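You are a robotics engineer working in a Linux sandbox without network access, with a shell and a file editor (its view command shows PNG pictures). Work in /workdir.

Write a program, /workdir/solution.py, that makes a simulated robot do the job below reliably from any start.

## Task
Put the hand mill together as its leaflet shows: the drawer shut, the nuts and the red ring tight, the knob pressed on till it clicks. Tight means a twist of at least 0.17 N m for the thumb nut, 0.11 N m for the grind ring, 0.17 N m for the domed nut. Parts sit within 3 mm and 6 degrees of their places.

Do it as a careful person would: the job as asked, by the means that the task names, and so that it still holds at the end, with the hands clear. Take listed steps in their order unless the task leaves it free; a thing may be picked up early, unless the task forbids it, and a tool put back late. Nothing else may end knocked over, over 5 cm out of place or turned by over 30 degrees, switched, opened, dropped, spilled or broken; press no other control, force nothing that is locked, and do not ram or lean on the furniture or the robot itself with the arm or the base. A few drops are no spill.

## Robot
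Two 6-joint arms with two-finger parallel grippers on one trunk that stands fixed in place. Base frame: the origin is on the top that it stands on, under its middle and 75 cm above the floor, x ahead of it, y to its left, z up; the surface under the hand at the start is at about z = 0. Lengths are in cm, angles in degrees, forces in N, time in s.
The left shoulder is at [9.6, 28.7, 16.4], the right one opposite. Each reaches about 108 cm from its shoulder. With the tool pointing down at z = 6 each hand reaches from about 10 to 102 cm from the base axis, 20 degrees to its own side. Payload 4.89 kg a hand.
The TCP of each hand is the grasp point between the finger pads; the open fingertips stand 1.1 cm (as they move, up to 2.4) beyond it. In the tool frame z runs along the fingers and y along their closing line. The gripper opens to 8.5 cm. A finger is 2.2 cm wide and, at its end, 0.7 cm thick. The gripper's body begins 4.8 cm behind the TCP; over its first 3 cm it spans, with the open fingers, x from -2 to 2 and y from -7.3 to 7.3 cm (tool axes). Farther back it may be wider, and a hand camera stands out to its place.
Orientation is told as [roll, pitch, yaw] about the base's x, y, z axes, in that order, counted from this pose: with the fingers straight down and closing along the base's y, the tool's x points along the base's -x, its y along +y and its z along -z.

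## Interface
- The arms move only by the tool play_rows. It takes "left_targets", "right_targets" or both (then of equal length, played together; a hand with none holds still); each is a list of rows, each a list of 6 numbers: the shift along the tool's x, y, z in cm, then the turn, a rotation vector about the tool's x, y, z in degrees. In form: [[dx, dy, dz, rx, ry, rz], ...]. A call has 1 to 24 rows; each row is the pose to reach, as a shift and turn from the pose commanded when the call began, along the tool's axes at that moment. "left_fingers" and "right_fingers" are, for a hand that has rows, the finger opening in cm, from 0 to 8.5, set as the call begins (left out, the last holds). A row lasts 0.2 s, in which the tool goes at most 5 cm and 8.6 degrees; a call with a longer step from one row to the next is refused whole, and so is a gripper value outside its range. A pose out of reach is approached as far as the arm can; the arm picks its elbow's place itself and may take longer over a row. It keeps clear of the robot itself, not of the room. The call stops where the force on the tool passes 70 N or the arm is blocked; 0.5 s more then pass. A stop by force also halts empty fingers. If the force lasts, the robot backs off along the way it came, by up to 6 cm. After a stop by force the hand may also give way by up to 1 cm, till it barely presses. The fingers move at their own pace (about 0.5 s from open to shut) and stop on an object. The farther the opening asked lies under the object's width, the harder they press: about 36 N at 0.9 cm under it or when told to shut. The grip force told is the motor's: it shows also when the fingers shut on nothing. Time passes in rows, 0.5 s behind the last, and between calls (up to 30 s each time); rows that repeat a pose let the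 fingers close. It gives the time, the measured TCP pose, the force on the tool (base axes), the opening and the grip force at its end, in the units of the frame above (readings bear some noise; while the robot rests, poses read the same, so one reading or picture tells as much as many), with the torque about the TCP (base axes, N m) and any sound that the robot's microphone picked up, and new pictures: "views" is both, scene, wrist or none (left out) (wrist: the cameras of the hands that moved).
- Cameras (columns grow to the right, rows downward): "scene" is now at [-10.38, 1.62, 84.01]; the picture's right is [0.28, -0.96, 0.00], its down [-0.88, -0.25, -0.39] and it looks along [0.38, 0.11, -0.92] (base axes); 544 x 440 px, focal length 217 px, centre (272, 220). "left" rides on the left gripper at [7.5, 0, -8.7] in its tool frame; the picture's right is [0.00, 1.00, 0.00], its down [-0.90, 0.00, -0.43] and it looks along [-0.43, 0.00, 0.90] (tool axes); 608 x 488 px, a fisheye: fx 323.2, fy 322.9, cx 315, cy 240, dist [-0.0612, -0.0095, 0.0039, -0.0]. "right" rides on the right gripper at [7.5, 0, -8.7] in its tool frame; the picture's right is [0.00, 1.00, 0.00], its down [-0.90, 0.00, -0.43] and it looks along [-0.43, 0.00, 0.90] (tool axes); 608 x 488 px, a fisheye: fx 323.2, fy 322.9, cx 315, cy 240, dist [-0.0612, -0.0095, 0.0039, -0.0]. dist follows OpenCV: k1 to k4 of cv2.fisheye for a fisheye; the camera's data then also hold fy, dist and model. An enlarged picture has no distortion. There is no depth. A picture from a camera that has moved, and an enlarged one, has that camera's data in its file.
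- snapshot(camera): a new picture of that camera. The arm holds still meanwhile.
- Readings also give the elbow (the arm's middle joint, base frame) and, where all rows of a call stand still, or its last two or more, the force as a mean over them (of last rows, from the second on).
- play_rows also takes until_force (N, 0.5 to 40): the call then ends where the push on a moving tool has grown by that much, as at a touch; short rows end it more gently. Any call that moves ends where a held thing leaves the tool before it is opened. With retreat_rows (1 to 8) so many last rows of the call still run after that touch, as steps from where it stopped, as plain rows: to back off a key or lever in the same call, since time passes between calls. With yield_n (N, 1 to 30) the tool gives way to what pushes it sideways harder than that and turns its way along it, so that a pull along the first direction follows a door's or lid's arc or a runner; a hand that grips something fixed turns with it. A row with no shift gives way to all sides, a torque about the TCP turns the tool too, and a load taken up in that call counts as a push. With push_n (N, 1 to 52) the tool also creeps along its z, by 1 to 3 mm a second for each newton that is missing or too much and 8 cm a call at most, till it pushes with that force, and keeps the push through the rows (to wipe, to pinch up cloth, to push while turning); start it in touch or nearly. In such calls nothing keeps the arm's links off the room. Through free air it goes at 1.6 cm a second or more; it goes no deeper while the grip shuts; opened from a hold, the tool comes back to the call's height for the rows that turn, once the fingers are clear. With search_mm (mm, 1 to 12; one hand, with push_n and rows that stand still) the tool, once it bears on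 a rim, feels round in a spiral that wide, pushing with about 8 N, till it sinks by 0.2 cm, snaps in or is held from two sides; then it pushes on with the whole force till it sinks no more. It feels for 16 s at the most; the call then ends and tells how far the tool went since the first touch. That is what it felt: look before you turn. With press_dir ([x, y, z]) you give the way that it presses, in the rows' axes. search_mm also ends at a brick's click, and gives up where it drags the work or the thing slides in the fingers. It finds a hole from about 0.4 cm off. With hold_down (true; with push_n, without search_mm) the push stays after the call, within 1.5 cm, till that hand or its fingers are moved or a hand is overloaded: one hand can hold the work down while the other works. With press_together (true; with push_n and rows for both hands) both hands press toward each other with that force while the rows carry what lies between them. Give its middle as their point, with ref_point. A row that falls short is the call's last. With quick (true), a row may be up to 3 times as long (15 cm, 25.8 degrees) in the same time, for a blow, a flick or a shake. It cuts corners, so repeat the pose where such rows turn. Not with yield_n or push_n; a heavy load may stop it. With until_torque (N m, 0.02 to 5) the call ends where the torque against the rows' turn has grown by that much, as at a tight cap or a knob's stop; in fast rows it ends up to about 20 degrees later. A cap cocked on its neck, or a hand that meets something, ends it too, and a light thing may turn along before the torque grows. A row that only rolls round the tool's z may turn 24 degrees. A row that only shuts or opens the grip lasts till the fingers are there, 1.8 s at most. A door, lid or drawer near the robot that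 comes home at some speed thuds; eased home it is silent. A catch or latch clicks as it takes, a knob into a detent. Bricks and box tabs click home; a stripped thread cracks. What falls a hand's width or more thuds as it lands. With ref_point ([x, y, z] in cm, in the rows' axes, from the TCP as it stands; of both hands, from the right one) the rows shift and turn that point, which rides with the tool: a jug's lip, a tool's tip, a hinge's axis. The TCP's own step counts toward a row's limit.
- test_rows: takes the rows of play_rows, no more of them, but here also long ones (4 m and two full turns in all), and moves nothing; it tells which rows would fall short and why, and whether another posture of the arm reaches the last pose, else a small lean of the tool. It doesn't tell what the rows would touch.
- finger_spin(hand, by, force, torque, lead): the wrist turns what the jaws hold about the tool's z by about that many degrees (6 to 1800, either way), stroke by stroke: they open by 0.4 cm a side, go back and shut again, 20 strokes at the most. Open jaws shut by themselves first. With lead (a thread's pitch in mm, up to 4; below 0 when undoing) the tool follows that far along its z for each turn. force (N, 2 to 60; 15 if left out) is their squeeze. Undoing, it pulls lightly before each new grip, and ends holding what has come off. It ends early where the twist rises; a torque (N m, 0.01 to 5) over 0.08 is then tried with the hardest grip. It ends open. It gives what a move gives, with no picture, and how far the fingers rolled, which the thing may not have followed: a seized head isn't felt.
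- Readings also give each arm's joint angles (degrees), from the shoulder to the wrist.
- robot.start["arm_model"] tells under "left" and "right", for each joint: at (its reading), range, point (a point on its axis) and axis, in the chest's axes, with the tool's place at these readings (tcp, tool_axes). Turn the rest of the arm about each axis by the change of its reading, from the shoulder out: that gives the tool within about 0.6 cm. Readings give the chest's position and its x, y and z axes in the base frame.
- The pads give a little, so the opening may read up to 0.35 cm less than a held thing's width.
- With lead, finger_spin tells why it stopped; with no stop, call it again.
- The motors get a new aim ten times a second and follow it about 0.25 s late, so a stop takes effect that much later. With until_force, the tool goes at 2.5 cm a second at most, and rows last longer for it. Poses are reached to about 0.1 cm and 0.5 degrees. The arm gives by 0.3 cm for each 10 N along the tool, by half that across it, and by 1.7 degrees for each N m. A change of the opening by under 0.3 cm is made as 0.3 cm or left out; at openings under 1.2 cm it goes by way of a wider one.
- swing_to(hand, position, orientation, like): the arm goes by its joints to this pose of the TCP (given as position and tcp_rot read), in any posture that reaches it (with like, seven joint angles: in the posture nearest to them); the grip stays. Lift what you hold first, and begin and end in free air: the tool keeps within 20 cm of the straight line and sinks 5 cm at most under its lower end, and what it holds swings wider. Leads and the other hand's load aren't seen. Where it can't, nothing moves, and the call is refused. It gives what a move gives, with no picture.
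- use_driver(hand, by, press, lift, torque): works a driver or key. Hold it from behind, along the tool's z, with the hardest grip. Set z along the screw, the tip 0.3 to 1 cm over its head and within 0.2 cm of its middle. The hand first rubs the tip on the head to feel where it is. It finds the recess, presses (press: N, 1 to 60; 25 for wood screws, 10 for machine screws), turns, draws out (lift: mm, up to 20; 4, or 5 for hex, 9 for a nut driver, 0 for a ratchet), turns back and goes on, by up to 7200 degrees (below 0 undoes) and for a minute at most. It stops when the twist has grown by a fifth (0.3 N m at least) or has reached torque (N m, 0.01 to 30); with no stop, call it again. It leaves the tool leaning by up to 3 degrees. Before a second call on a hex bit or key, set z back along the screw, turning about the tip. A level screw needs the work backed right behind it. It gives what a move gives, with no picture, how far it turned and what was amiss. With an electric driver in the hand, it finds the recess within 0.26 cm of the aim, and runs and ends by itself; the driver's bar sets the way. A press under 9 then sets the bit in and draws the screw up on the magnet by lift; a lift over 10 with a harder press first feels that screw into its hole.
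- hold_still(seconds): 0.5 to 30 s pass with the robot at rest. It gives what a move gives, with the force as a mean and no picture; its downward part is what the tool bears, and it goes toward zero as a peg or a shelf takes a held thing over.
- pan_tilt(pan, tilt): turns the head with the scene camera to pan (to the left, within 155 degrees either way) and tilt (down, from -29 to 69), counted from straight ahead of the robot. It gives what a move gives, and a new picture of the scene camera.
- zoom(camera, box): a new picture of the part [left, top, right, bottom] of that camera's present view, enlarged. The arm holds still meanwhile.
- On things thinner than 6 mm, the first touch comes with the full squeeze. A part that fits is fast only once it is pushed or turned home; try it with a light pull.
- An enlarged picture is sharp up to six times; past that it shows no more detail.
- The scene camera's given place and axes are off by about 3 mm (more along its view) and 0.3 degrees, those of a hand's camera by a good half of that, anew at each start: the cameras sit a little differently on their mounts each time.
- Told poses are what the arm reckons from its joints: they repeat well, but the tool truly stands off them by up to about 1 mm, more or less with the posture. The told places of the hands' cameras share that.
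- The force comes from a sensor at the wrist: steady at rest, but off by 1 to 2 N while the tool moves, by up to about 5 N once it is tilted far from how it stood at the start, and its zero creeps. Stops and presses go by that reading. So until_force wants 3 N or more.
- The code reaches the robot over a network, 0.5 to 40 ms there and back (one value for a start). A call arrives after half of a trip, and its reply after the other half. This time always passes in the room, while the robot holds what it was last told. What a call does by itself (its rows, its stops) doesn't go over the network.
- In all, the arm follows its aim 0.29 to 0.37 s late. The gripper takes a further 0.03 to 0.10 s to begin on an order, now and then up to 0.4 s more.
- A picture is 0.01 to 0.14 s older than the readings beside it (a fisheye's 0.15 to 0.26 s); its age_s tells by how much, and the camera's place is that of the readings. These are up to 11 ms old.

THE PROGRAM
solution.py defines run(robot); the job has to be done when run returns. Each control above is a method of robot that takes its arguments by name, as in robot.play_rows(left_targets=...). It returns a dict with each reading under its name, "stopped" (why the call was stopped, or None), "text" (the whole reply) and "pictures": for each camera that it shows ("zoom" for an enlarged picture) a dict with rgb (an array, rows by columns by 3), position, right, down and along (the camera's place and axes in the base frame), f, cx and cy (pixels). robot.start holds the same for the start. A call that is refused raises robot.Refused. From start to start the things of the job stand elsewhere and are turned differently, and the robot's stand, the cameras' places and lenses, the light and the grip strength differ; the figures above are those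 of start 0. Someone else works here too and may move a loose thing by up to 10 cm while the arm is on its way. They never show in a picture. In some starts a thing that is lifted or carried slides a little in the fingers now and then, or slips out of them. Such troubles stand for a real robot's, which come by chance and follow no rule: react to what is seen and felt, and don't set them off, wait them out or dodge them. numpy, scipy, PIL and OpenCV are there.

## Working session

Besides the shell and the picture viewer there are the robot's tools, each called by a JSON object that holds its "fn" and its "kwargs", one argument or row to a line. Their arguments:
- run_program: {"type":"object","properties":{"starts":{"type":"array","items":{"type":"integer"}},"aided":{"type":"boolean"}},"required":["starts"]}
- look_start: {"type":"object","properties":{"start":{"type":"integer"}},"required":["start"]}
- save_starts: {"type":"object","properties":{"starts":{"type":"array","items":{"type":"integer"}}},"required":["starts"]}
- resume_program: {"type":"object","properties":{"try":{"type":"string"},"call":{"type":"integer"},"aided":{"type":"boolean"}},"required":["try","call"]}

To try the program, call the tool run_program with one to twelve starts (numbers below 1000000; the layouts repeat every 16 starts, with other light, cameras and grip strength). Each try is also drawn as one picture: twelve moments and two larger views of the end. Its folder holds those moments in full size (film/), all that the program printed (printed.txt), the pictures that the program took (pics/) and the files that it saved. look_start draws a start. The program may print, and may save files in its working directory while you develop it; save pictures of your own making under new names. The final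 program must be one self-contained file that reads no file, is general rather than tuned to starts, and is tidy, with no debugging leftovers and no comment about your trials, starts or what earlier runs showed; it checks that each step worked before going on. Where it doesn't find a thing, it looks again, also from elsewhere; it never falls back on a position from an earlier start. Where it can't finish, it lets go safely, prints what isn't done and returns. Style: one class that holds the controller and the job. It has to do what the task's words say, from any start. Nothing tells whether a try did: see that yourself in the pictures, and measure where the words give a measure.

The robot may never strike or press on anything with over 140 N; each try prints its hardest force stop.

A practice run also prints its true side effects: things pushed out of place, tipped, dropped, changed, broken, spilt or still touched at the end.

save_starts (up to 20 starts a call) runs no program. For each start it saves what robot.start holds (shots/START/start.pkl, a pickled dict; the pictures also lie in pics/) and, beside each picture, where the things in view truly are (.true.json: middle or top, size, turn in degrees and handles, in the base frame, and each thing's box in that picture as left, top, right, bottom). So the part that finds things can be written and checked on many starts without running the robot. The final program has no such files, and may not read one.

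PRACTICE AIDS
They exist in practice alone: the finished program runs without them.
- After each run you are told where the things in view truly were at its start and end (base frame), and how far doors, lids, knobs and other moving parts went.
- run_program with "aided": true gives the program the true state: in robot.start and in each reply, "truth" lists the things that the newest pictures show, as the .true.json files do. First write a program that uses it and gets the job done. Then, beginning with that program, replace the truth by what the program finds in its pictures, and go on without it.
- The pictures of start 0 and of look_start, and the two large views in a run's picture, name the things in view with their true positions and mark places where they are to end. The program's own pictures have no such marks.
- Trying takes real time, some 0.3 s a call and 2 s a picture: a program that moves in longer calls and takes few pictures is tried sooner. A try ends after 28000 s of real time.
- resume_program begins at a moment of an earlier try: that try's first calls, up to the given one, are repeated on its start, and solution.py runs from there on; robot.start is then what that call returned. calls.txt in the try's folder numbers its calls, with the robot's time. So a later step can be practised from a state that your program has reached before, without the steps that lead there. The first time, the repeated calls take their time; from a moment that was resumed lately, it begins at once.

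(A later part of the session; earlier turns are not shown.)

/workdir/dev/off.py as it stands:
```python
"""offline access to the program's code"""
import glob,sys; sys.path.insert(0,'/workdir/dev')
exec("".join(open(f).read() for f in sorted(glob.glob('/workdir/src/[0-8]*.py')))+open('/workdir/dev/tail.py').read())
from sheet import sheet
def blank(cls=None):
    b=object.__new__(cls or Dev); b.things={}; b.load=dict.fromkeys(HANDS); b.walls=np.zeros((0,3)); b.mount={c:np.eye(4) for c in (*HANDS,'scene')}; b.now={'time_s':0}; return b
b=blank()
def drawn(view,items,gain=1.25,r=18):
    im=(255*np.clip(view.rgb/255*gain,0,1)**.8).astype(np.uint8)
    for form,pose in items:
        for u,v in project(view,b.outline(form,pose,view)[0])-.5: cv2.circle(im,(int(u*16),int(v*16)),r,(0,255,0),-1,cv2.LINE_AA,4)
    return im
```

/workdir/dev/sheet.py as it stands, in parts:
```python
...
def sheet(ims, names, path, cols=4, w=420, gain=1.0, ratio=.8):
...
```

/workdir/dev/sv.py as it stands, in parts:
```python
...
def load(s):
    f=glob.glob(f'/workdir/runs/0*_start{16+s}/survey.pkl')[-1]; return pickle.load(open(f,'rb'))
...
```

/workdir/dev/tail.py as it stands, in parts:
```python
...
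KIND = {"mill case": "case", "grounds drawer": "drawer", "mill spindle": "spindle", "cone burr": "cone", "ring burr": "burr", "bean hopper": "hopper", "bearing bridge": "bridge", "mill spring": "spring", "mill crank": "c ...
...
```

{"fn": "run_program", "kwargs": {
  "starts": [0,14],
  "aided": true
}}

```text
start 0: the program ran to its end; ended at 452 s after 170 calls; force stops 0; side effects: none; picture: runs/031_start0/film.png
truly, at the start (base frame, cm): mill case middle [32.0, 9.6, 6.9], turned -90.0 degrees; grounds drawer middle [14.9, 19.7, 1.9], turned 104.0 degrees; mill spindle middle [40.3, -19.5, 6.8], turned -90.0 degrees; cone burr middle [47.2, 18.5, 0.9], turned -140.0 degrees; ring burr middle [37.9, 22.3, 0.9], turned 6.0 degrees; bean hopper middle [17.6, 33.6, 2.1], turned 178.0 degrees; bearing bridge middle [30.9, 36.1, 0.9], turned 14.0 degrees; mill spring middle [33.9, -5.8, 2.0], turned 103.0 degrees; mill crank middle [46.4, -14.7, 1.1], turned 82.0 degrees; thumb nut middle [43.5, 3.4, 0.7], turned 156.0 degrees; grind ring middle [21.1, -12.1, 0.7], turned -67.0 degrees; domed nut middle [51.6, -1.8, 0.9], turned 15.0 degrees; crank knob middle [28.8, -26.1, 1.5], turned 108.0 degrees; dispenser tap leaflet middle [64.2, -50.0, 13.3], turned -90.0 degrees; hand mill leaflet middle [64.2, 13.0, 13.3], turned -90.0 degrees; pizza box lid flap middle [38.5, 58.5, 0.2], turned to 0.0 degrees (shut 90.0, open 0.0)
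truly, at the end (base frame, cm): mill case middle [32.0, 9.6, 6.9], turned -90.0 degrees; grounds drawer middle [14.9, 19.7, 1.9], turned 104.0 degrees; mill spindle middle [40.3, -19.5, 6.8], turned -90.0 degrees; cone burr middle [47.2, 18.5, 0.9], turned -140.0 degrees; ring burr middle [37.9, 22.3, 0.9], turned 6.0 degrees; bean hopper middle [17.6, 33.6, 2.1], turned 178.0 degrees; bearing bridge middle [30.9, 36.1, 0.9], turned 14.0 degrees; mill spring middle [33.9, -5.8, 2.0], turned 103.0 degrees; spring collar middle [12.6, -14.9, 0.4], turned -154.0 degrees; mill crank middle [46.4, -14.7, 1.1], turned 82.0 degrees; thumb nut middle [43.5, 3.4, 0.7], turned 156.0 degrees; thumb nut middle [22.7, 0.6, 0.7], turned 12.0 degrees; grind ring middle [21.1, -12.1, 0.7], turned -67.0 degrees; domed nut middle [51.6, -1.8, 0.9], turned 15.0 degrees; crank knob middle [28.8, -26.1, 1.5], turned 108.0 degrees; mill parts board middle [34.8, -11.5, 1.1], turned -90.0 degrees
truly, parts that move: pizza box lid flap turns from 90 (shut) to 0 (open) degrees: 0 at the start, 0 to 0 on the way, 0 at the end
 tilt 0
#101 284s/135 candidates collar [12.58 -14.90 0.01 y0.0 t0.0] 0.48 [33.98 -37.32 -0.00 y-0.0 t0.0] 0.27 [51.94 -2.08 0.00 y0.0 t0.0] 0.16 [56.29 -38.98 0.00 y-0.0 t0.0] 0.15
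#107 302s/143 judge collar 2 l [12.59 -14.85 0.02 y-81.9 t0.0] score 1.13 lead 0.62 colour 0.33 | true err [ 0.01 -0.05 -0.03] yaw -154 tilt 0
#107 302s/143 candidates cone [47.17 18.60 0.00 y-0.0 t0.0] 0.44 [63.92 -35.58 -0.00 y0.0 t0.0] 0.26 [56.10 -37.55 -0.00 y-0.0 t0.0] 0.20 [61.90 -36.81 0.00 y0.0 t0.0] 0.19
#113 319s/150 judge cone 2 l [47.12 18.54 0.02 y-114.1 t0.0] score 1.03 lead 0.68 colour 0.32 | true err [ 0.08 -0.04 -0.02] yaw -140 tilt 0
#113 319s/151 candidates dome [51.62 -1.73 0.00 y-0.0 t0.0] 0.41 [59.49 -34.89 0.00 y0.0 t0.0] 0.39 [34.14 -37.32 -0.00 y0.0 t0.0] 0.36 [55.63 -38.05 -0.00 y-0.0 t0.0] 0.26
#117 328s/156 judge dome 2 l [51.58 -1.73 0.00 y68.3 t0.0] score 0.84 lead 0.37 colour 0.26 | true err [ 0.02 -0.07  0.05] yaw 15 tilt 0
#123 345s/164 judge dome 2 r [59.74 -33.68 1.62 y-95.9 t101.0] score 0.21 lead 0.02 colour 0.21 | true err [-7.31 31.79 -0.56] yaw 15 tilt 0
#128 358s/170 judge dome 2 r [33.91 -37.30 1.73 y173.3 t139.7] score 0.32 lead 0.05 colour 0.29 | true err [17.62 34.95 -0.18] yaw 15 tilt 0
#133 370s/176 judge dome 2 r [56.16 -37.56 1.73 y-74.6 t102.2] score 0.33 lead 0.11 colour 0.54 | true err [-3.76 35.98 -0.66] yaw 15 tilt 0
#133 370s/176 candidates spring [34.15 -36.97 -0.00 y0.0 t0.0] 0.31 [55.06 -34.86 -0.00 y0.0 t0.0] 0.25 [59.25 -34.47 0.00 y-0.0 t0.0] 0.24 [57.60 -38.08 -0.00 y-0.0 t0.0] 0.21
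#138 383s/182 judge spring 2 r [34.06 -37.04 0.84 y-89.9 t79.4] score 0.58 lead 0.11 colour 0.24 | true err [ 0.43 31.24  1.05] yaw 103 tilt 0
#142 389s/187 judge spring 2 r [54.65 -33.63 1.07 y84.8 t77.1] score 0.40 lead 0.15 colour 0.15 | true err [-21.34  27.88   0.79] yaw 103 tilt 0
#147 400s/192 judge spring 2 r [58.35 -33.76 0.95 y83.5 t69.5] score 0.35 lead 0.28 colour -0.12 | true err [-25.01  28.02   0.84] yaw 103 tilt 0
#152 411s/198 judge spring 2 r [57.00 -37.16 1.11 y-73.2 t79.3] score 0.30 lead 0.15 colour -0.06 | true err [-22.53  31.53   0.78] yaw 103 tilt 0
#165 440s/212 candidates spring [33.91 -5.71 1.40 y-0.0 t0.0] 0.39 [13.38 37.78 0.00 y0.0 t0.0] 0.19 [54.91 -29.51 0.00 y-0.0 t0.0] 0.19 [44.45 -16.23 -0.00 y-0.0 t0.0] 0.16
#170 452s/218 judge spring 2 l [33.86 -5.74 1.40 y-20.9 t0.0] score 1.39 lead 0.50 colour 0.32 | true err [ 0.04 -0.06  0.  ] yaw 103 tilt 0
#170 452s/218 SAVED survey
#170 452s/218 missing set()

start 14: the program ran to its end; ended at 804 s after 323 calls; force stops 0; side effects: none; picture: runs/031_start14/film.png
truly, at the start (base frame, cm): mill case middle [38.6, 22.3, 6.9], turned -174.0 degrees; grounds drawer middle [21.9, 17.6, 1.9], turned -56.0 degrees; mill spindle middle [40.3, -14.5, 6.8], turned -90.0 degrees; cone burr middle [39.6, -5.9, 2.3], turned 29.0 degrees; ring burr middle [24.1, 36.1, 0.9], turned 147.0 degrees; bean hopper middle [26.5, 45.1, 2.1], turned 175.0 degrees; bearing bridge middle [50.6, 49.9, 0.9], turned 64.0 degrees; mill spring middle [53.9, -11.6, 0.6], turned -70.0 degrees; spring collar middle [48.4, 4.1, 0.4], turned 132.0 degrees; mill crank middle [24.9, -16.1, 1.1], turned 111.0 degrees; thumb nut middle [41.8, 5.7, 1.1], turned 0.0 degrees; thumb nut middle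 [32.3, -19.8, 0.7], turned -60.0 degrees; grind ring middle [19.9, -4.2, 0.7], turned -19.0 degrees; domed nut middle [21.9, -6.7, 0.9], turned 142.0 degrees; crank knob middle [45.4, -20.8, 1.5], turned -40.0 degrees; hand mill leaflet middle [63.2, 21.0, 13.3], turned -89.0 degrees
truly, at the end (base frame, cm): mill case middle [38.6, 22.3, 6.9], turned -174.0 degrees; grounds drawer middle [21.9, 17.6, 1.9], turned -56.0 degrees; mill spindle middle [40.3, -14.5, 6.8], turned -90.0 degrees; cone burr middle [39.6, -5.9, 2.3], turned 29.0 degrees; ring burr middle [24.1, 36.1, 0.9], turned 147.0 degrees; bean hopper middle [26.5, 45.1, 2.1], turned 175.0 degrees; bearing bridge middle [50.6, 49.9, 0.9], turned 64.0 degrees; mill spring middle [53.9, -11.6, 0.6], turned -70.0 degrees; spring collar middle [48.4, 4.1, 0.4], turned 132.0 degrees; mill crank middle [24.9, -16.1, 1.1], turned 111.0 degrees; thumb nut middle [41.8, 5.7, 1.1], turned 0.0 degrees; thumb nut middle [32.3, -19.8, 0.7], turned -60.0 degrees; grind ring middle [19.9, -4.2, 0.7], turned -19.0 degrees; domed nut middle [21.9, -6.7, 0.9], turned 142.0 degrees; crank knob middle [45.4, -20.8, 1.5], turned -40.0 degrees; mill parts board middle [34.8, -6.5, 1.1], turned -90.0 degrees
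truly, parts that move: pizza box lid flap turns from 90 (shut) to 0 (open) degrees: 0 at the start, 0 to 0 on the way, 0 at the end; pizza box left lid wing turns from 90 (shut) to 0 (open) degrees: 0 at the start, 0 to 0 on the way, 0 at the end; pizza box right lid wing turns from 90 (shut) to 0 (open) degrees: 0 at the start, 0 to 0 on the way, 0 at the end
0] score 1.02 lead 0.52 colour -0.00 | true err [ 0.01  0.14 -0.  ] yaw -60 tilt 0
#273 678s/361 judge first nut 2 r [41.78 4.80 1.08 y176.3 t97.1] score 0.64 lead 0.31 colour 0.00 | true err [-0.02  0.21  0.1 ] yaw 0 tilt 90
#273 678s/362 candidates second nut [32.33 -19.80 -0.00 y0.0 t0.0] 0.55 [41.92 5.92 0.00 y-0.0 t0.0] 0.24
#278 694s/370 judge second nut 2 r [32.28 -19.93 -0.00 y-100.8 t0.0] score 0.98 lead 0.50 colour -0.00 | true err [0.02 0.13 0.  ] yaw -60 tilt 0
#282 704s/376 judge second nut 2 r [41.78 4.80 1.11 y176.6 t97.2] score 0.64 lead 0.34 colour 0.00 | true err [-0.03  0.21  0.08] yaw 0 tilt 90
#282 704s/376 candidates collar [48.57 4.08 -0.00 y0.0 t0.0] 0.48 [21.54 -6.58 0.00 y0.0 t0.0] 0.21 [39.93 -6.30 1.40 y-0.0 t0.0] 0.14 [56.37 -26.27 -0.00 y-0.0 t0.0] 0.09
#286 712s/381 judge collar 2 r [48.45 3.97 -0.02 y20.9 t0.0] score 1.14 lead 0.58 colour 0.00 | true err [-0.05  0.13  0.01] yaw 132 tilt 0
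#290 720s/386 judge collar 2 r [21.99 -6.64 0.65 y-30.3 t34.1] score 0.25 lead 0.12 colour 0.00 | true err [26.52 10.94 -0.59] yaw 132 tilt 0
#295 732s/392 judge collar 2 r [39.74 -5.42 2.12 y-30.5 t42.1] score 0.19 lead 0.03 colour 0.00 | true err [ 8.8   9.76 -2.03] yaw 132 tilt 0
#299 741s/397 judge collar 2 r [57.60 -25.70 1.08 y-175.6 t85.8] score 0.21 lead 0.08 colour 0.00 | true err [-9.17 29.39 -0.71] yaw 132 tilt 0
#299 741s/398 candidates cone [39.96 -6.15 1.40 y0.0 t0.0] 0.24 [48.83 3.96 0.00 y-0.0 t0.0] 0.18 [23.81 54.17 -0.00 y-0.0 t0.0] 0.10 [54.32 41.15 -0.00 y-0.0 t0.0] 0.10
#304 754s/404 judge cone 2 r [39.60 -6.02 1.40 y-117.1 t0.0] score 1.01 lead 0.68 colour 0.00 | true err [0.   0.12 0.  ] yaw 29 tilt 0
#308 762s/409 judge cone 2 r [48.40 3.73 0.89 y-97.8 t35.5] score 0.24 lead 0.09 colour 0.00 | true err [-8.28 -9.7   0.68] yaw 29 tilt 0
#314 780s/417 judge cone 2 l [23.06 55.97 1.49 y0.5 t97.7] score 0.16 lead 1.34 colour -0.01 | true err [ 16.53 -60.98   0.94] yaw 29 tilt 0
#319 793s/423 judge cone 2 l [55.46 42.20 1.26 y1.0 t73.5] score 0.19 lead 0.60 colour 0.02 | true err [-15.88 -47.23   0.78] yaw 29 tilt 0
#319 793s/424 candidates dome [21.96 -6.67 -0.00 y0.0 t0.0] 0.49 [39.49 -5.85 1.40 y0.0 t0.0] 0.33 [48.61 3.95 0.00 y0.0 t0.0] 0.27 [34.11 -32.01 0.00 y0.0 t0.0] 0.20
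#323 804s/429 judge dome 2 l [21.95 -6.71 1.69 y-27.8 t180.0] score 1.10 lead 0.56 colour 0.19 | true err [-0.05  0.01  0.06] yaw 142 tilt 180
#323 804s/429 SAVED survey
#323 804s/429 missing {'second nut', 'first nut', 'collar', 'knob', 'cone'}
```

```bash
cd /workdir && grep -v "candidates" runs/031_start14/printed.txt | cut -c1-170 | head -34; python - <<'E'
exec(open('/workdir/dev/sv.py').read())
print([round(min(t['centre'][1] for t in T if t['name'] in KIND)-[t['centre'][1] for t in T if 'board' in t['name']][0],1) for T in (json.load(open(f'dev/truth/{s}.json')) for s in range(16))])
for f in sorted(glob.glob('runs/031_start14/dbg/*.pkl'))[:12]:
    d=pickle.load(open(f,'rb')); print(f[-30:],[(v.camera[0],v.grey.round(),np.median(v.rgb.reshape(-1,3),0)) for v in d['views']][:3])
E
```

```text
#5 6s/5 wide case [38.78 22.46 0.02 y-174.8 t0.0] share 0.00 moved [0. 0. 0.] [-0. -0.  0.] | true err [-0.18 -0.16  0.02] yaw -174 tilt 0
#5 6s/5 wide board [34.92 -6.47 0.00 y89.8 t0.0] share 0.00 moved [0. 0. 0.] [ 0. -0. -0.] 
#5 6s/5 wide leaflet [61.64 20.73 13.21 y0.1 t60.0] share 0.00 moved [0. 0. 0.] [-0.  0. -0.] 
#15 27s/17 quarters [1.62 1.2  1.61 1.11 0.67 0.54 0.67 0.53]
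#15 27s/17 calibrated case [38.66 22.32 -0.00 y-174.3 t0.0] share 0.67 moved [-0.12 -0.14 -0.02] [-0.01 -0.04  0.51] | true err [-0.06 -0.02  0.04] yaw -174 tilt 0
#30 68s/35 quarters [1.32 0.91 1.27 0.83 0.56 0.45 0.56 0.43]
#30 68s/35 calibrated case [38.62 22.19 -0.03 y-174.3 t0.1] share 0.56 moved [-0.04 -0.13 -0.03] [-0.06 -0.   -0.03] | true err [-0.02  0.11  0.07] yaw -174 tilt 0
#49 124s/56 stands [34.78 -6.67 -0.00 y89.9 t0.0] [-0.04  0.11]
#54 138s/62 judge spindle 2 r [40.28 -14.65 0.39 y164.4 t0.1] score 0.83 lead 1.00 colour 0.00 | true err [0.02 0.14 0.01] yaw -90 tilt 0
#59 152s/71 judge spindle 2 l [52.85 35.12 0.51 y1.0 t89.9] score 0.24 lead 0.13 colour 0.04 | true err [-12.66 -43.22   6.27] yaw -90 tilt 0
#64 165s/77 judge spindle 2 l [51.13 56.20 1.47 y89.0 t91.2] score 0.24 lead 0.20 colour 0.26 | true err [-17.22 -70.59   5.46] yaw -90 tilt 0
#69 177s/83 judge spindle 2 l [54.06 43.16 0.95 y0.9 t88.9] score 0.29 lead 0.12 colour 0.05 | true err [-13.86 -51.26   5.72] yaw -90 tilt 0
#73 186s/88 judge spindle 2 l [70.81 56.39 1.13 y-90.0 t90.2] score 0.20 lead 0.35 colour -0.08 | true err [-24.11 -70.89   5.69] yaw -90 tilt 0
#78 200s/96 judge drawer 2 l [22.74 18.11 -0.03 y-56.1 t0.0] score 1.18 lead 0.31 colour 0.21 | true err [-0.1  -0.    0.04] yaw -56 tilt 0
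#82 208s/102 judge hopper 2 l [25.00 43.51 1.68 y41.3 t39.4] score 0.02 lead 0.09 colour 0.05 | true err [ 0.62  2.59 -1.2 ] yaw 175 tilt 0
#86 216s/107 judge hopper 2 l [9.64 39.02 1.68 y4.0 t40.7] score 0.13 lead 0.04 colour -0.00 | true err [16.76  7.45 -1.17] yaw 175 tilt 0
#91 228s/114 judge hopper 2 l [27.40 39.38 6.01 y1.1 t142.4] score -0.03 lead 8.19 colour 0.00 | true err [-0.93  7.   -2.25] yaw 175 tilt 0
#96 241s/121 judge hopper 2 l [35.23 60.87 3.15 y-0.3 t79.5] score 0.21 lead 0.87 colour 0.01 | true err [ -8.72 -13.7   -1.43] yaw 175 tilt 0
#101 258s/128 judge ring 2 l [25.96 -10.99 2.22 y-78.9 t100.9] score 0.08 lead 0.11 colour -0.00 | true err [-5.38  6.93 -1.39] yaw -19 tilt 0
#106 270s/134 judge ring 2 l [33.38 -19.34 1.63 y150.5 t71.8] score 0.00 lead 2.01 colour -0.00 | true err [-13.81  14.57  -1.15] yaw -19 tilt 0
#110 278s/138 judge ring 2 l [25.98 -2.72 2.19 y-75.9 t101.5] score 0.04 lead 1.41 colour -0.00 | true err [-5.41 -1.31 -1.35] yaw -19 tilt 0
#115 290s/144 judge ring 2 l [45.29 -12.66 1.70 y-98.6 t76.3] score 0.06 lead 0.14 colour -0.00 | true err [-24.72   8.36  -1.17] yaw -19 tilt 0
#120 305s/153 judge bridge 2 l [50.61 49.98 0.02 y-115.8 t0.0] score 1.32 lead 0.69 colour 0.53 | true err [-0.01 -0.08 -0.02] yaw 64 tilt 0
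#124 318s/161 judge crank 2 l [43.38 29.58 1.06 y-171.5 t86.3] score 0.41 lead 0.11 colour -0.00 | true err [-15.03 -44.05   0.15] yaw 111 tilt 0
#129 331s/169 judge crank 2 l [54.41 39.84 1.51 y-95.3 t91.6] score 0.28 lead 0.00 colour -0.02 | true err [-28.08 -52.41  -0.28] yaw 111 tilt 0
#134 343s/176 judge crank 2 l [53.98 26.41 0.66 y-89.0 t81.6] score 0.34 lead 0.29 colour 0.00 | true err [-30.23 -38.88   0.28] yaw 111 tilt 0
#138 354s/184 judge crank 2 l [40.68 27.84 0.00 y170.1 t0.0] score 0.12 lead 0.14 colour 0.04 | true err [-12.18 -44.57  -0.  ] yaw 111 tilt 0
#142 364s/190 judge burr 2 l [24.15 36.17 -0.00 y-153.9 t0.0] score 1.03 lead 0.36 colour 0.36 | true err [-0.05 -0.07  0.  ] yaw 147 tilt 0
#146 373s/196 judge collar 2 l [20.29 68.39 1.44 y-89.1 t81.7] score 0.22 lead 0.74 colour 0.00 | true err [ 28.51 -64.28  -1.1 ] yaw 132 tilt 0
#151 385s/202 judge collar 2 l [50.42 54.61 1.35 y64.2 t84.1] score 0.28 lead 0.39 colour 0.00 | true err [ -2.39 -50.33  -0.99] yaw 132 tilt 0
#156 397s/207 judge collar 2 l [27.06 45.53 0.00 y77.9 t0.0] score 0.14 lead 0.28 colour 0.04 | true err [ 21.34 -41.43  -0.01] yaw 132 tilt 0
#160 404s/211 judge collar 2 l [-1.57 55.11 1.36 y179.9 t86.9] score 0.49 lead 0.06 colour 0.20 | true err [ 49.97 -51.42  -0.98] yaw 132 tilt 0
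#164 410s/216 judge cone 2 l [20.36 68.40 1.84 y-89.4 t82.2] score 0.25 lead 0.56 colour 0.00 | true err [ 20.13 -74.29   0.34] yaw 29 tilt 0
#168 420s/222 judge cone 2 l [49.91 55.80 1.25 y-0.1 t100.1] score 0.36 lead 0.36 colour 0.01 | true err [-10.31 -60.82   1.21] yaw 29 tilt 0
[-14.6, -21.6, -18.2, -12.0, -15.3, -17.8, -14.6, -13.8, -14.3, -13.3, -8.4, -18.0, -12.7, -15.2, -14.3, -10.1]
_start14/dbg/004_wide_case.pkl [('s', array([ 95., 100., 108.]), array([ 96., 102., 111.])), ('l', array([103., 107., 116.]), array([116., 122., 115.])), ('r', array([105., 105., 105.]), array([175.,  83.,  56.]))]
start14/dbg/008_wide_board.pkl [('s', array([ 95., 100., 108.]), array([ 96., 102., 111.])), ('l', array([103., 107., 116.]), array([116., 122., 115.])), ('r', array([105., 105., 105.]), array([175.,  83.,  56.]))]
art14/dbg/012_wide_leaflet.pkl [('s', array([ 95., 100., 108.]), array([ 96., 102., 111.])), ('l', array([103., 107., 116.]), array([116., 122., 115.])), ('r', array([105., 105., 105.]), array([175.,  83.,  56.]))]
14/dbg/018_calibrated_case.pkl [('l', array([ 93.,  98., 108.]), array([ 91.,  95., 101.])), ('l', array([ 93.,  98., 108.]), array([ 96.,  97., 105.])), ('l', array([ 93.,  98., 108.]), array([101., 101., 107.]))]
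14/dbg/024_calibrated_case.pkl [('r', array([105., 105., 105.]), array([135.,  61.,  39.])), ('r', array([105., 105., 105.]), array([122.,  50.,  31.])), ('r', array([105., 105., 105.]), array([121.,  53.,  34.]))]
/031_start14/dbg/025_tiles.pkl [('r', array([105., 105., 105.]), array([120.,  55.,  37.])), ('r', array([105., 105., 105.]), array([133.,  62.,  40.])), ('r', array([105., 105., 105.]), array([161.,  73.,  44.]))]
rt14/dbg/028_judge_spindle.pkl [('r', array([105., 105., 105.]), array([198.,  79.,  40.])), ('r', array([105., 105., 105.]), array([104.,  48.,  29.]))]
rt14/dbg/031_judge_spindle.pkl [('l', array([ 93.,  97., 105.]), array([121., 124., 132.])), ('l', array([ 93.,  97., 105.]), array([110., 112., 119.]))]
rt14/dbg/034_judge_spindle.pkl [('l', array([ 93.,  97., 105.]), array([101., 114., 110.])), ('l', array([ 93.,  97., 105.]), array([101., 110., 111.]))]
rt14/dbg/037_judge_spindle.pkl [('l', array([ 93.,  97., 105.]), array([116., 119., 128.])), ('l', array([ 93.,  97., 105.]), array([119., 122., 129.]))]
rt14/dbg/040_judge_spindle.pkl [('l', array([ 93.,  97., 105.]), array([107., 122., 117.])), ('l', array([ 93.,  97., 105.]), array([115., 133., 126.]))]
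art14/dbg/043_judge_drawer.pkl [('l', array([ 93.,  97., 105.]), array([101., 104., 107.])), ('l', array([ 93.,  97., 105.]), array([ 96.,  95., 100.]))]
```

```bash
cd /workdir && python - <<'E'
exec(open('/workdir/dev/sv.py').read())
V=pickle.load(open('runs/031_start14/dbg/004_wide_case.pkl','rb'))['views']+pickle.load(open('runs/031_start14/dbg/025_tiles.pkl','rb'))['views'][:3]
sheet([v.rgb for v in V],[v.camera for v in V],'pics/a.png',cols=3,w=420,ratio=.9)
for s in range(16):
    S=pickle.load(open(f'shots/{s}/start.pkl','rb')); print(s,[np.median(p['rgb'][100:300,150:450].reshape(-1,3),0).astype(int).tolist() for p in S['pictures'].values()])
E
```

```text
0 [[124, 136, 148], [110, 118, 128], [94, 102, 107]]
1 [[91, 93, 89], [83, 80, 78], [117, 113, 105]]
2 [[85, 93, 94], [115, 118, 118], [110, 112, 106]]
3 [[120, 126, 131], [136, 132, 136], [141, 146, 149]]
4 [[97, 107, 110], [87, 98, 105], [108, 110, 111]]
5 [[98, 104, 104], [93, 99, 103], [102, 108, 108]]
6 [[93, 97, 97], [106, 103, 97], [104, 109, 96]]
7 [[76, 82, 82], [102, 97, 91], [79, 90, 85]]
8 [[115, 117, 120], [116, 109, 107], [131, 133, 140]]
9 [[94, 94, 95], [121, 120, 122], [123, 138, 114]]
10 [[88, 93, 92], [99, 101, 103], [96, 103, 97]]
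11 [[89, 91, 91], [94, 99, 104], [85, 107, 115]]
12 [[90, 92, 86], [103, 99, 91], [127, 126, 123]]
13 [[116, 121, 125], [85, 83, 81], [130, 136, 126]]
14 [[91, 95, 99], [129, 59, 39], [114, 127, 122]]
15 [[107, 109, 107], [95, 95, 92], [116, 117, 114]]
```

View /workdir/pics/a.png

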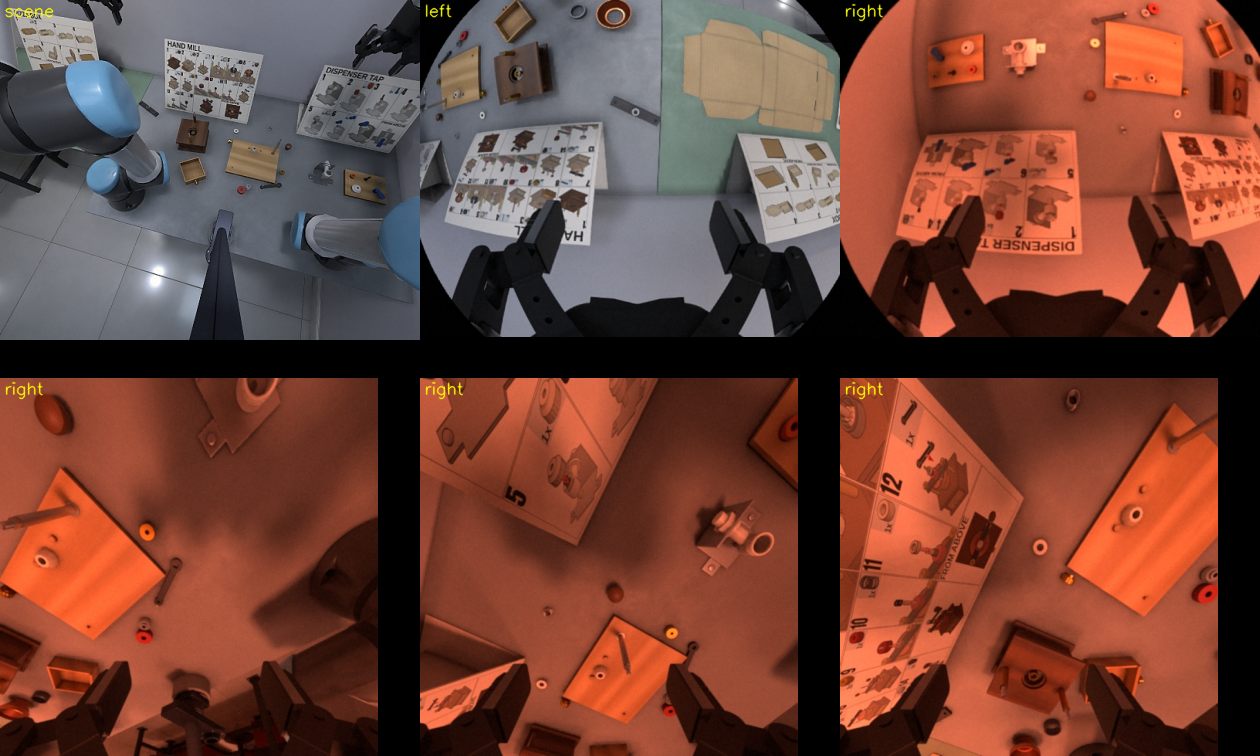

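{"fn": "save_starts", "kwargs": {
  "starts": [1000,1001,1002,1003,1004,1005,1006,1007,1008,1009,1010,1011,1012,1013,1014,1015,1016,1017,1018,1019]
}}

```text
shots/1000: start.pkl, pics/000_scene.true.json, pics/000_right.true.json, pics/000_left.true.json
shots/1001: start.pkl, pics/000_scene.true.json, pics/000_right.true.json, pics/000_left.true.json
shots/1002: start.pkl, pics/000_scene.true.json, pics/000_right.true.json, pics/000_left.true.json
shots/1003: start.pkl, pics/000_scene.true.json, pics/000_right.true.json, pics/000_left.true.json
shots/1004: start.pkl, pics/000_scene.true.json, pics/000_right.true.json, pics/000_left.true.json
shots/1005: start.pkl, pics/000_scene.true.json, pics/000_right.true.json, pics/000_left.true.json
shots/1006: start.pkl, pics/000_scene.true.json, pics/000_right.true.json, pics/000_left.true.json
shots/1007: start.pkl, pics/000_scene.true.json, pics/000_right.true.json, pics/000_left.true.json
shots/1008: start.pkl, pics/000_scene.true.json, pics/000_right.true.json, pics/000_left.true.json
shots/1009: start.pkl, pics/000_scene.true.json, pics/000_right.true.json, pics/000_left.true.json
shots/1010: start.pkl, pics/000_scene.true.json, pics/000_right.true.json, pics/000_left.true.json
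shots/1011: start.pkl, pics/000_scene.true.json, pics/000_right.true.json, pics/000_left.true.json
shots/1012: start.pkl, pics/000_scene.true.json, pics/000_right.true.json, pics/000_left.true.json
shots/1013: start.pkl, pics/000_scene.true.json, pics/000_right.true.json, pics/000_left.true.json
shots/1014: start.pkl, pics/000_scene.true.json, pics/000_right.true.json, pics/000_left.true.json
shots/1015: start.pkl, pics/000_scene.true.json, pics/000_right.true.json, pics/000_left.true.json
shots/1016: start.pkl, pics/000_scene.true.json, pics/000_right.true.json, pics/000_left.true.json
shots/1017: start.pkl, pics/000_scene.true.json, pics/000_right.true.json, pics/000_left.true.json
shots/1018: start.pkl, pics/000_scene.true.json, pics/000_right.true.json, pics/000_left.true.json
shots/1019: start.pkl, pics/000_scene.true.json, pics/000_right.true.json, pics/000_left.true.json
```

{"fn": "save_starts", "kwargs": {
  "starts": [1020,1021,1022,1023,1024,1025,1026,1027,1028,1029,1030,1031,1032,1033,1034,1035,1036,1037,1038,1039]
}}

```text
shots/1020: start.pkl, pics/000_scene.true.json, pics/000_right.true.json, pics/000_left.true.json
shots/1021: start.pkl, pics/000_scene.true.json, pics/000_right.true.json, pics/000_left.true.json
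shots/1022: start.pkl, pics/000_scene.true.json, pics/000_right.true.json, pics/000_left.true.json
shots/1023: start.pkl, pics/000_scene.true.json, pics/000_right.true.json, pics/000_left.true.json
shots/1024: start.pkl, pics/000_scene.true.json, pics/000_right.true.json, pics/000_left.true.json
shots/1025: start.pkl, pics/000_scene.true.json, pics/000_right.true.json, pics/000_left.true.json
shots/1026: start.pkl, pics/000_scene.true.json, pics/000_right.true.json, pics/000_left.true.json
shots/1027: start.pkl, pics/000_scene.true.json, pics/000_right.true.json, pics/000_left.true.json
shots/1028: start.pkl, pics/000_scene.true.json, pics/000_right.true.json, pics/000_left.true.json
shots/1029: start.pkl, pics/000_scene.true.json, pics/000_right.true.json, pics/000_left.true.json
shots/1030: start.pkl, pics/000_scene.true.json, pics/000_right.true.json, pics/000_left.true.json
shots/1031: start.pkl, pics/000_scene.true.json, pics/000_right.true.json, pics/000_left.true.json
shots/1032: start.pkl, pics/000_scene.true.json, pics/000_right.true.json, pics/000_left.true.json
shots/1033: start.pkl, pics/000_scene.true.json, pics/000_right.true.json, pics/000_left.true.json
shots/1034: start.pkl, pics/000_scene.true.json, pics/000_right.true.json, pics/000_left.true.json
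shots/1035: start.pkl, pics/000_scene.true.json, pics/000_right.true.json, pics/000_left.true.json
shots/1036: start.pkl, pics/000_scene.true.json, pics/000_right.true.json, pics/000_left.true.json
shots/1037: start.pkl, pics/000_scene.true.json, pics/000_right.true.json, pics/000_left.true.json
shots/1038: start.pkl, pics/000_scene.true.json, pics/000_right.true.json, pics/000_left.true.json
shots/1039: start.pkl, pics/000_scene.true.json, pics/000_right.true.json, pics/000_left.true.json
```

{"fn": "save_starts", "kwargs": {
  "starts": [1040,1041,1042,1043,1044,1045,1046,1047,1048,1049,1050,1051,1052,1053,1054,1055,1056,1057,1058,1059]
}}

```text
shots/1040: start.pkl, pics/000_scene.true.json, pics/000_right.true.json, pics/000_left.true.json
shots/1041: start.pkl, pics/000_scene.true.json, pics/000_right.true.json, pics/000_left.true.json
shots/1042: start.pkl, pics/000_scene.true.json, pics/000_right.true.json, pics/000_left.true.json
shots/1043: start.pkl, pics/000_scene.true.json, pics/000_right.true.json, pics/000_left.true.json
shots/1044: start.pkl, pics/000_scene.true.json, pics/000_right.true.json, pics/000_left.true.json
shots/1045: start.pkl, pics/000_scene.true.json, pics/000_right.true.json, pics/000_left.true.json
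shots/1046: start.pkl, pics/000_scene.true.json, pics/000_right.true.json, pics/000_left.true.json
shots/1047: start.pkl, pics/000_scene.true.json, pics/000_right.true.json, pics/000_left.true.json
shots/1048: start.pkl, pics/000_scene.true.json, pics/000_right.true.json, pics/000_left.true.json
shots/1049: start.pkl, pics/000_scene.true.json, pics/000_right.true.json, pics/000_left.true.json
shots/1050: start.pkl, pics/000_scene.true.json, pics/000_right.true.json, pics/000_left.true.json
shots/1051: start.pkl, pics/000_scene.true.json, pics/000_right.true.json, pics/000_left.true.json
shots/1052: start.pkl, pics/000_scene.true.json, pics/000_right.true.json, pics/000_left.true.json
shots/1053: start.pkl, pics/000_scene.true.json, pics/000_right.true.json, pics/000_left.true.json
shots/1054: start.pkl, pics/000_scene.true.json, pics/000_right.true.json, pics/000_left.true.json
shots/1055: start.pkl, pics/000_scene.true.json, pics/000_right.true.json, pics/000_left.true.json
shots/1056: start.pkl, pics/000_scene.true.json, pics/000_right.true.json, pics/000_left.true.json
shots/1057: start.pkl, pics/000_scene.true.json, pics/000_right.true.json, pics/000_left.true.json
shots/1058: start.pkl, pics/000_scene.true.json, pics/000_right.true.json, pics/000_left.true.json
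shots/1059: start.pkl, pics/000_scene.true.json, pics/000_right.true.json, pics/000_left.true.json
```

```bash
cd /workdir && python - <<'E'
exec(open('/workdir/dev/sv.py').read())
rows=[]
for s in [*range(16),*range(1000,1060)]:
    S=pickle.load(open(f'shots/{s}/start.pkl','rb'))
    for c,p in S['pictures'].items():
        im=p['rgb'][90:330,120:470].astype(np.float32); m=np.median(im.reshape(-1,3),0); g=im.mean(-1)
        noise=np.median(np.abs(g-cv2.GaussianBlur(g,(0,0),1.5))); e=np.percentile(np.abs(cv2.Laplacian(cv2.GaussianBlur(g,(0,0),.6),-1)),99.5)/np.percentile(np.abs(cv2.Laplacian(cv2.GaussianBlur(g,(0,0),2),-1)),99.5)
        rows.append((s,c,np.abs(np.diff(np.log(m))).max(),m.mean(),noise,e,(im>252).mean(),p['rgb']))
for k,n in ((2,'cast'),(3,'bright'),(4,'noise'),(5,'sharp'),(6,'clip')):
    r=sorted(rows,key=lambda r:r[k]); print(n,[f"{x[0]}{x[1][0]}:{x[k]:.2f}" for x in r[:4]+r[len(r)//2:len(r)//2+1]+r[-7:]])
H=[r for r in rows if r[1]!='scene']
pick=sorted(rows,key=lambda r:r[2])[-4:]+sorted(H,key=lambda r:r[3])[:2]+sorted(H,key=lambda r:r[3])[-2:]+sorted(H,key=lambda r:r[4])[-2:]+sorted(H,key=lambda r:r[5])[:2]
sheet([r[7] for r in pick],[f"{r[0]}{r[1]}" for r in pick],'pics/a.png',cols=4,w=370)
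E
```

```text
cast ['1013s:0.00', '1039l:0.00', '1036l:0.01', '1018r:0.01', '1018s:0.06', '1058l:0.18', '9l:0.19', '1049l:0.19', '1053l:0.22', '1022s:0.22', '11l:0.23', '14r:0.79']
bright ['1037s:76.00', '14r:77.67', '1023l:78.00', '1007s:81.00', '1057s:106.00', '3l:140.00', '1004l:140.00', '1018r:142.67', '1052l:145.67', '1036l:146.33', '1020l:152.33', '1000l:153.33']
noise ['1054r:0.56', '15r:0.57', '1008l:0.58', '1004l:0.58', '1040s:1.23', '1044s:2.02', '1039l:2.05', '1043s:2.10', '1010s:2.28', '1029s:2.29', '1022s:2.32', '1059s:2.53']
sharp ['1002l:2.76', '1046l:3.03', '1011l:3.03', '4r:3.05', '1039l:4.84', '1035s:11.23', '1022s:11.26', '1012s:11.29', '4s:11.30', '1030s:11.77', '14s:11.85', '1024s:11.97']
clip ['0r:0.00', '0l:0.00', '2r:0.00', '2l:0.00', '1048l:0.00', '1051s:0.00', '1018s:0.00', '1021s:0.00', '1022s:0.01', '3r:0.01', '1018r:0.01', '0s:0.02']
```

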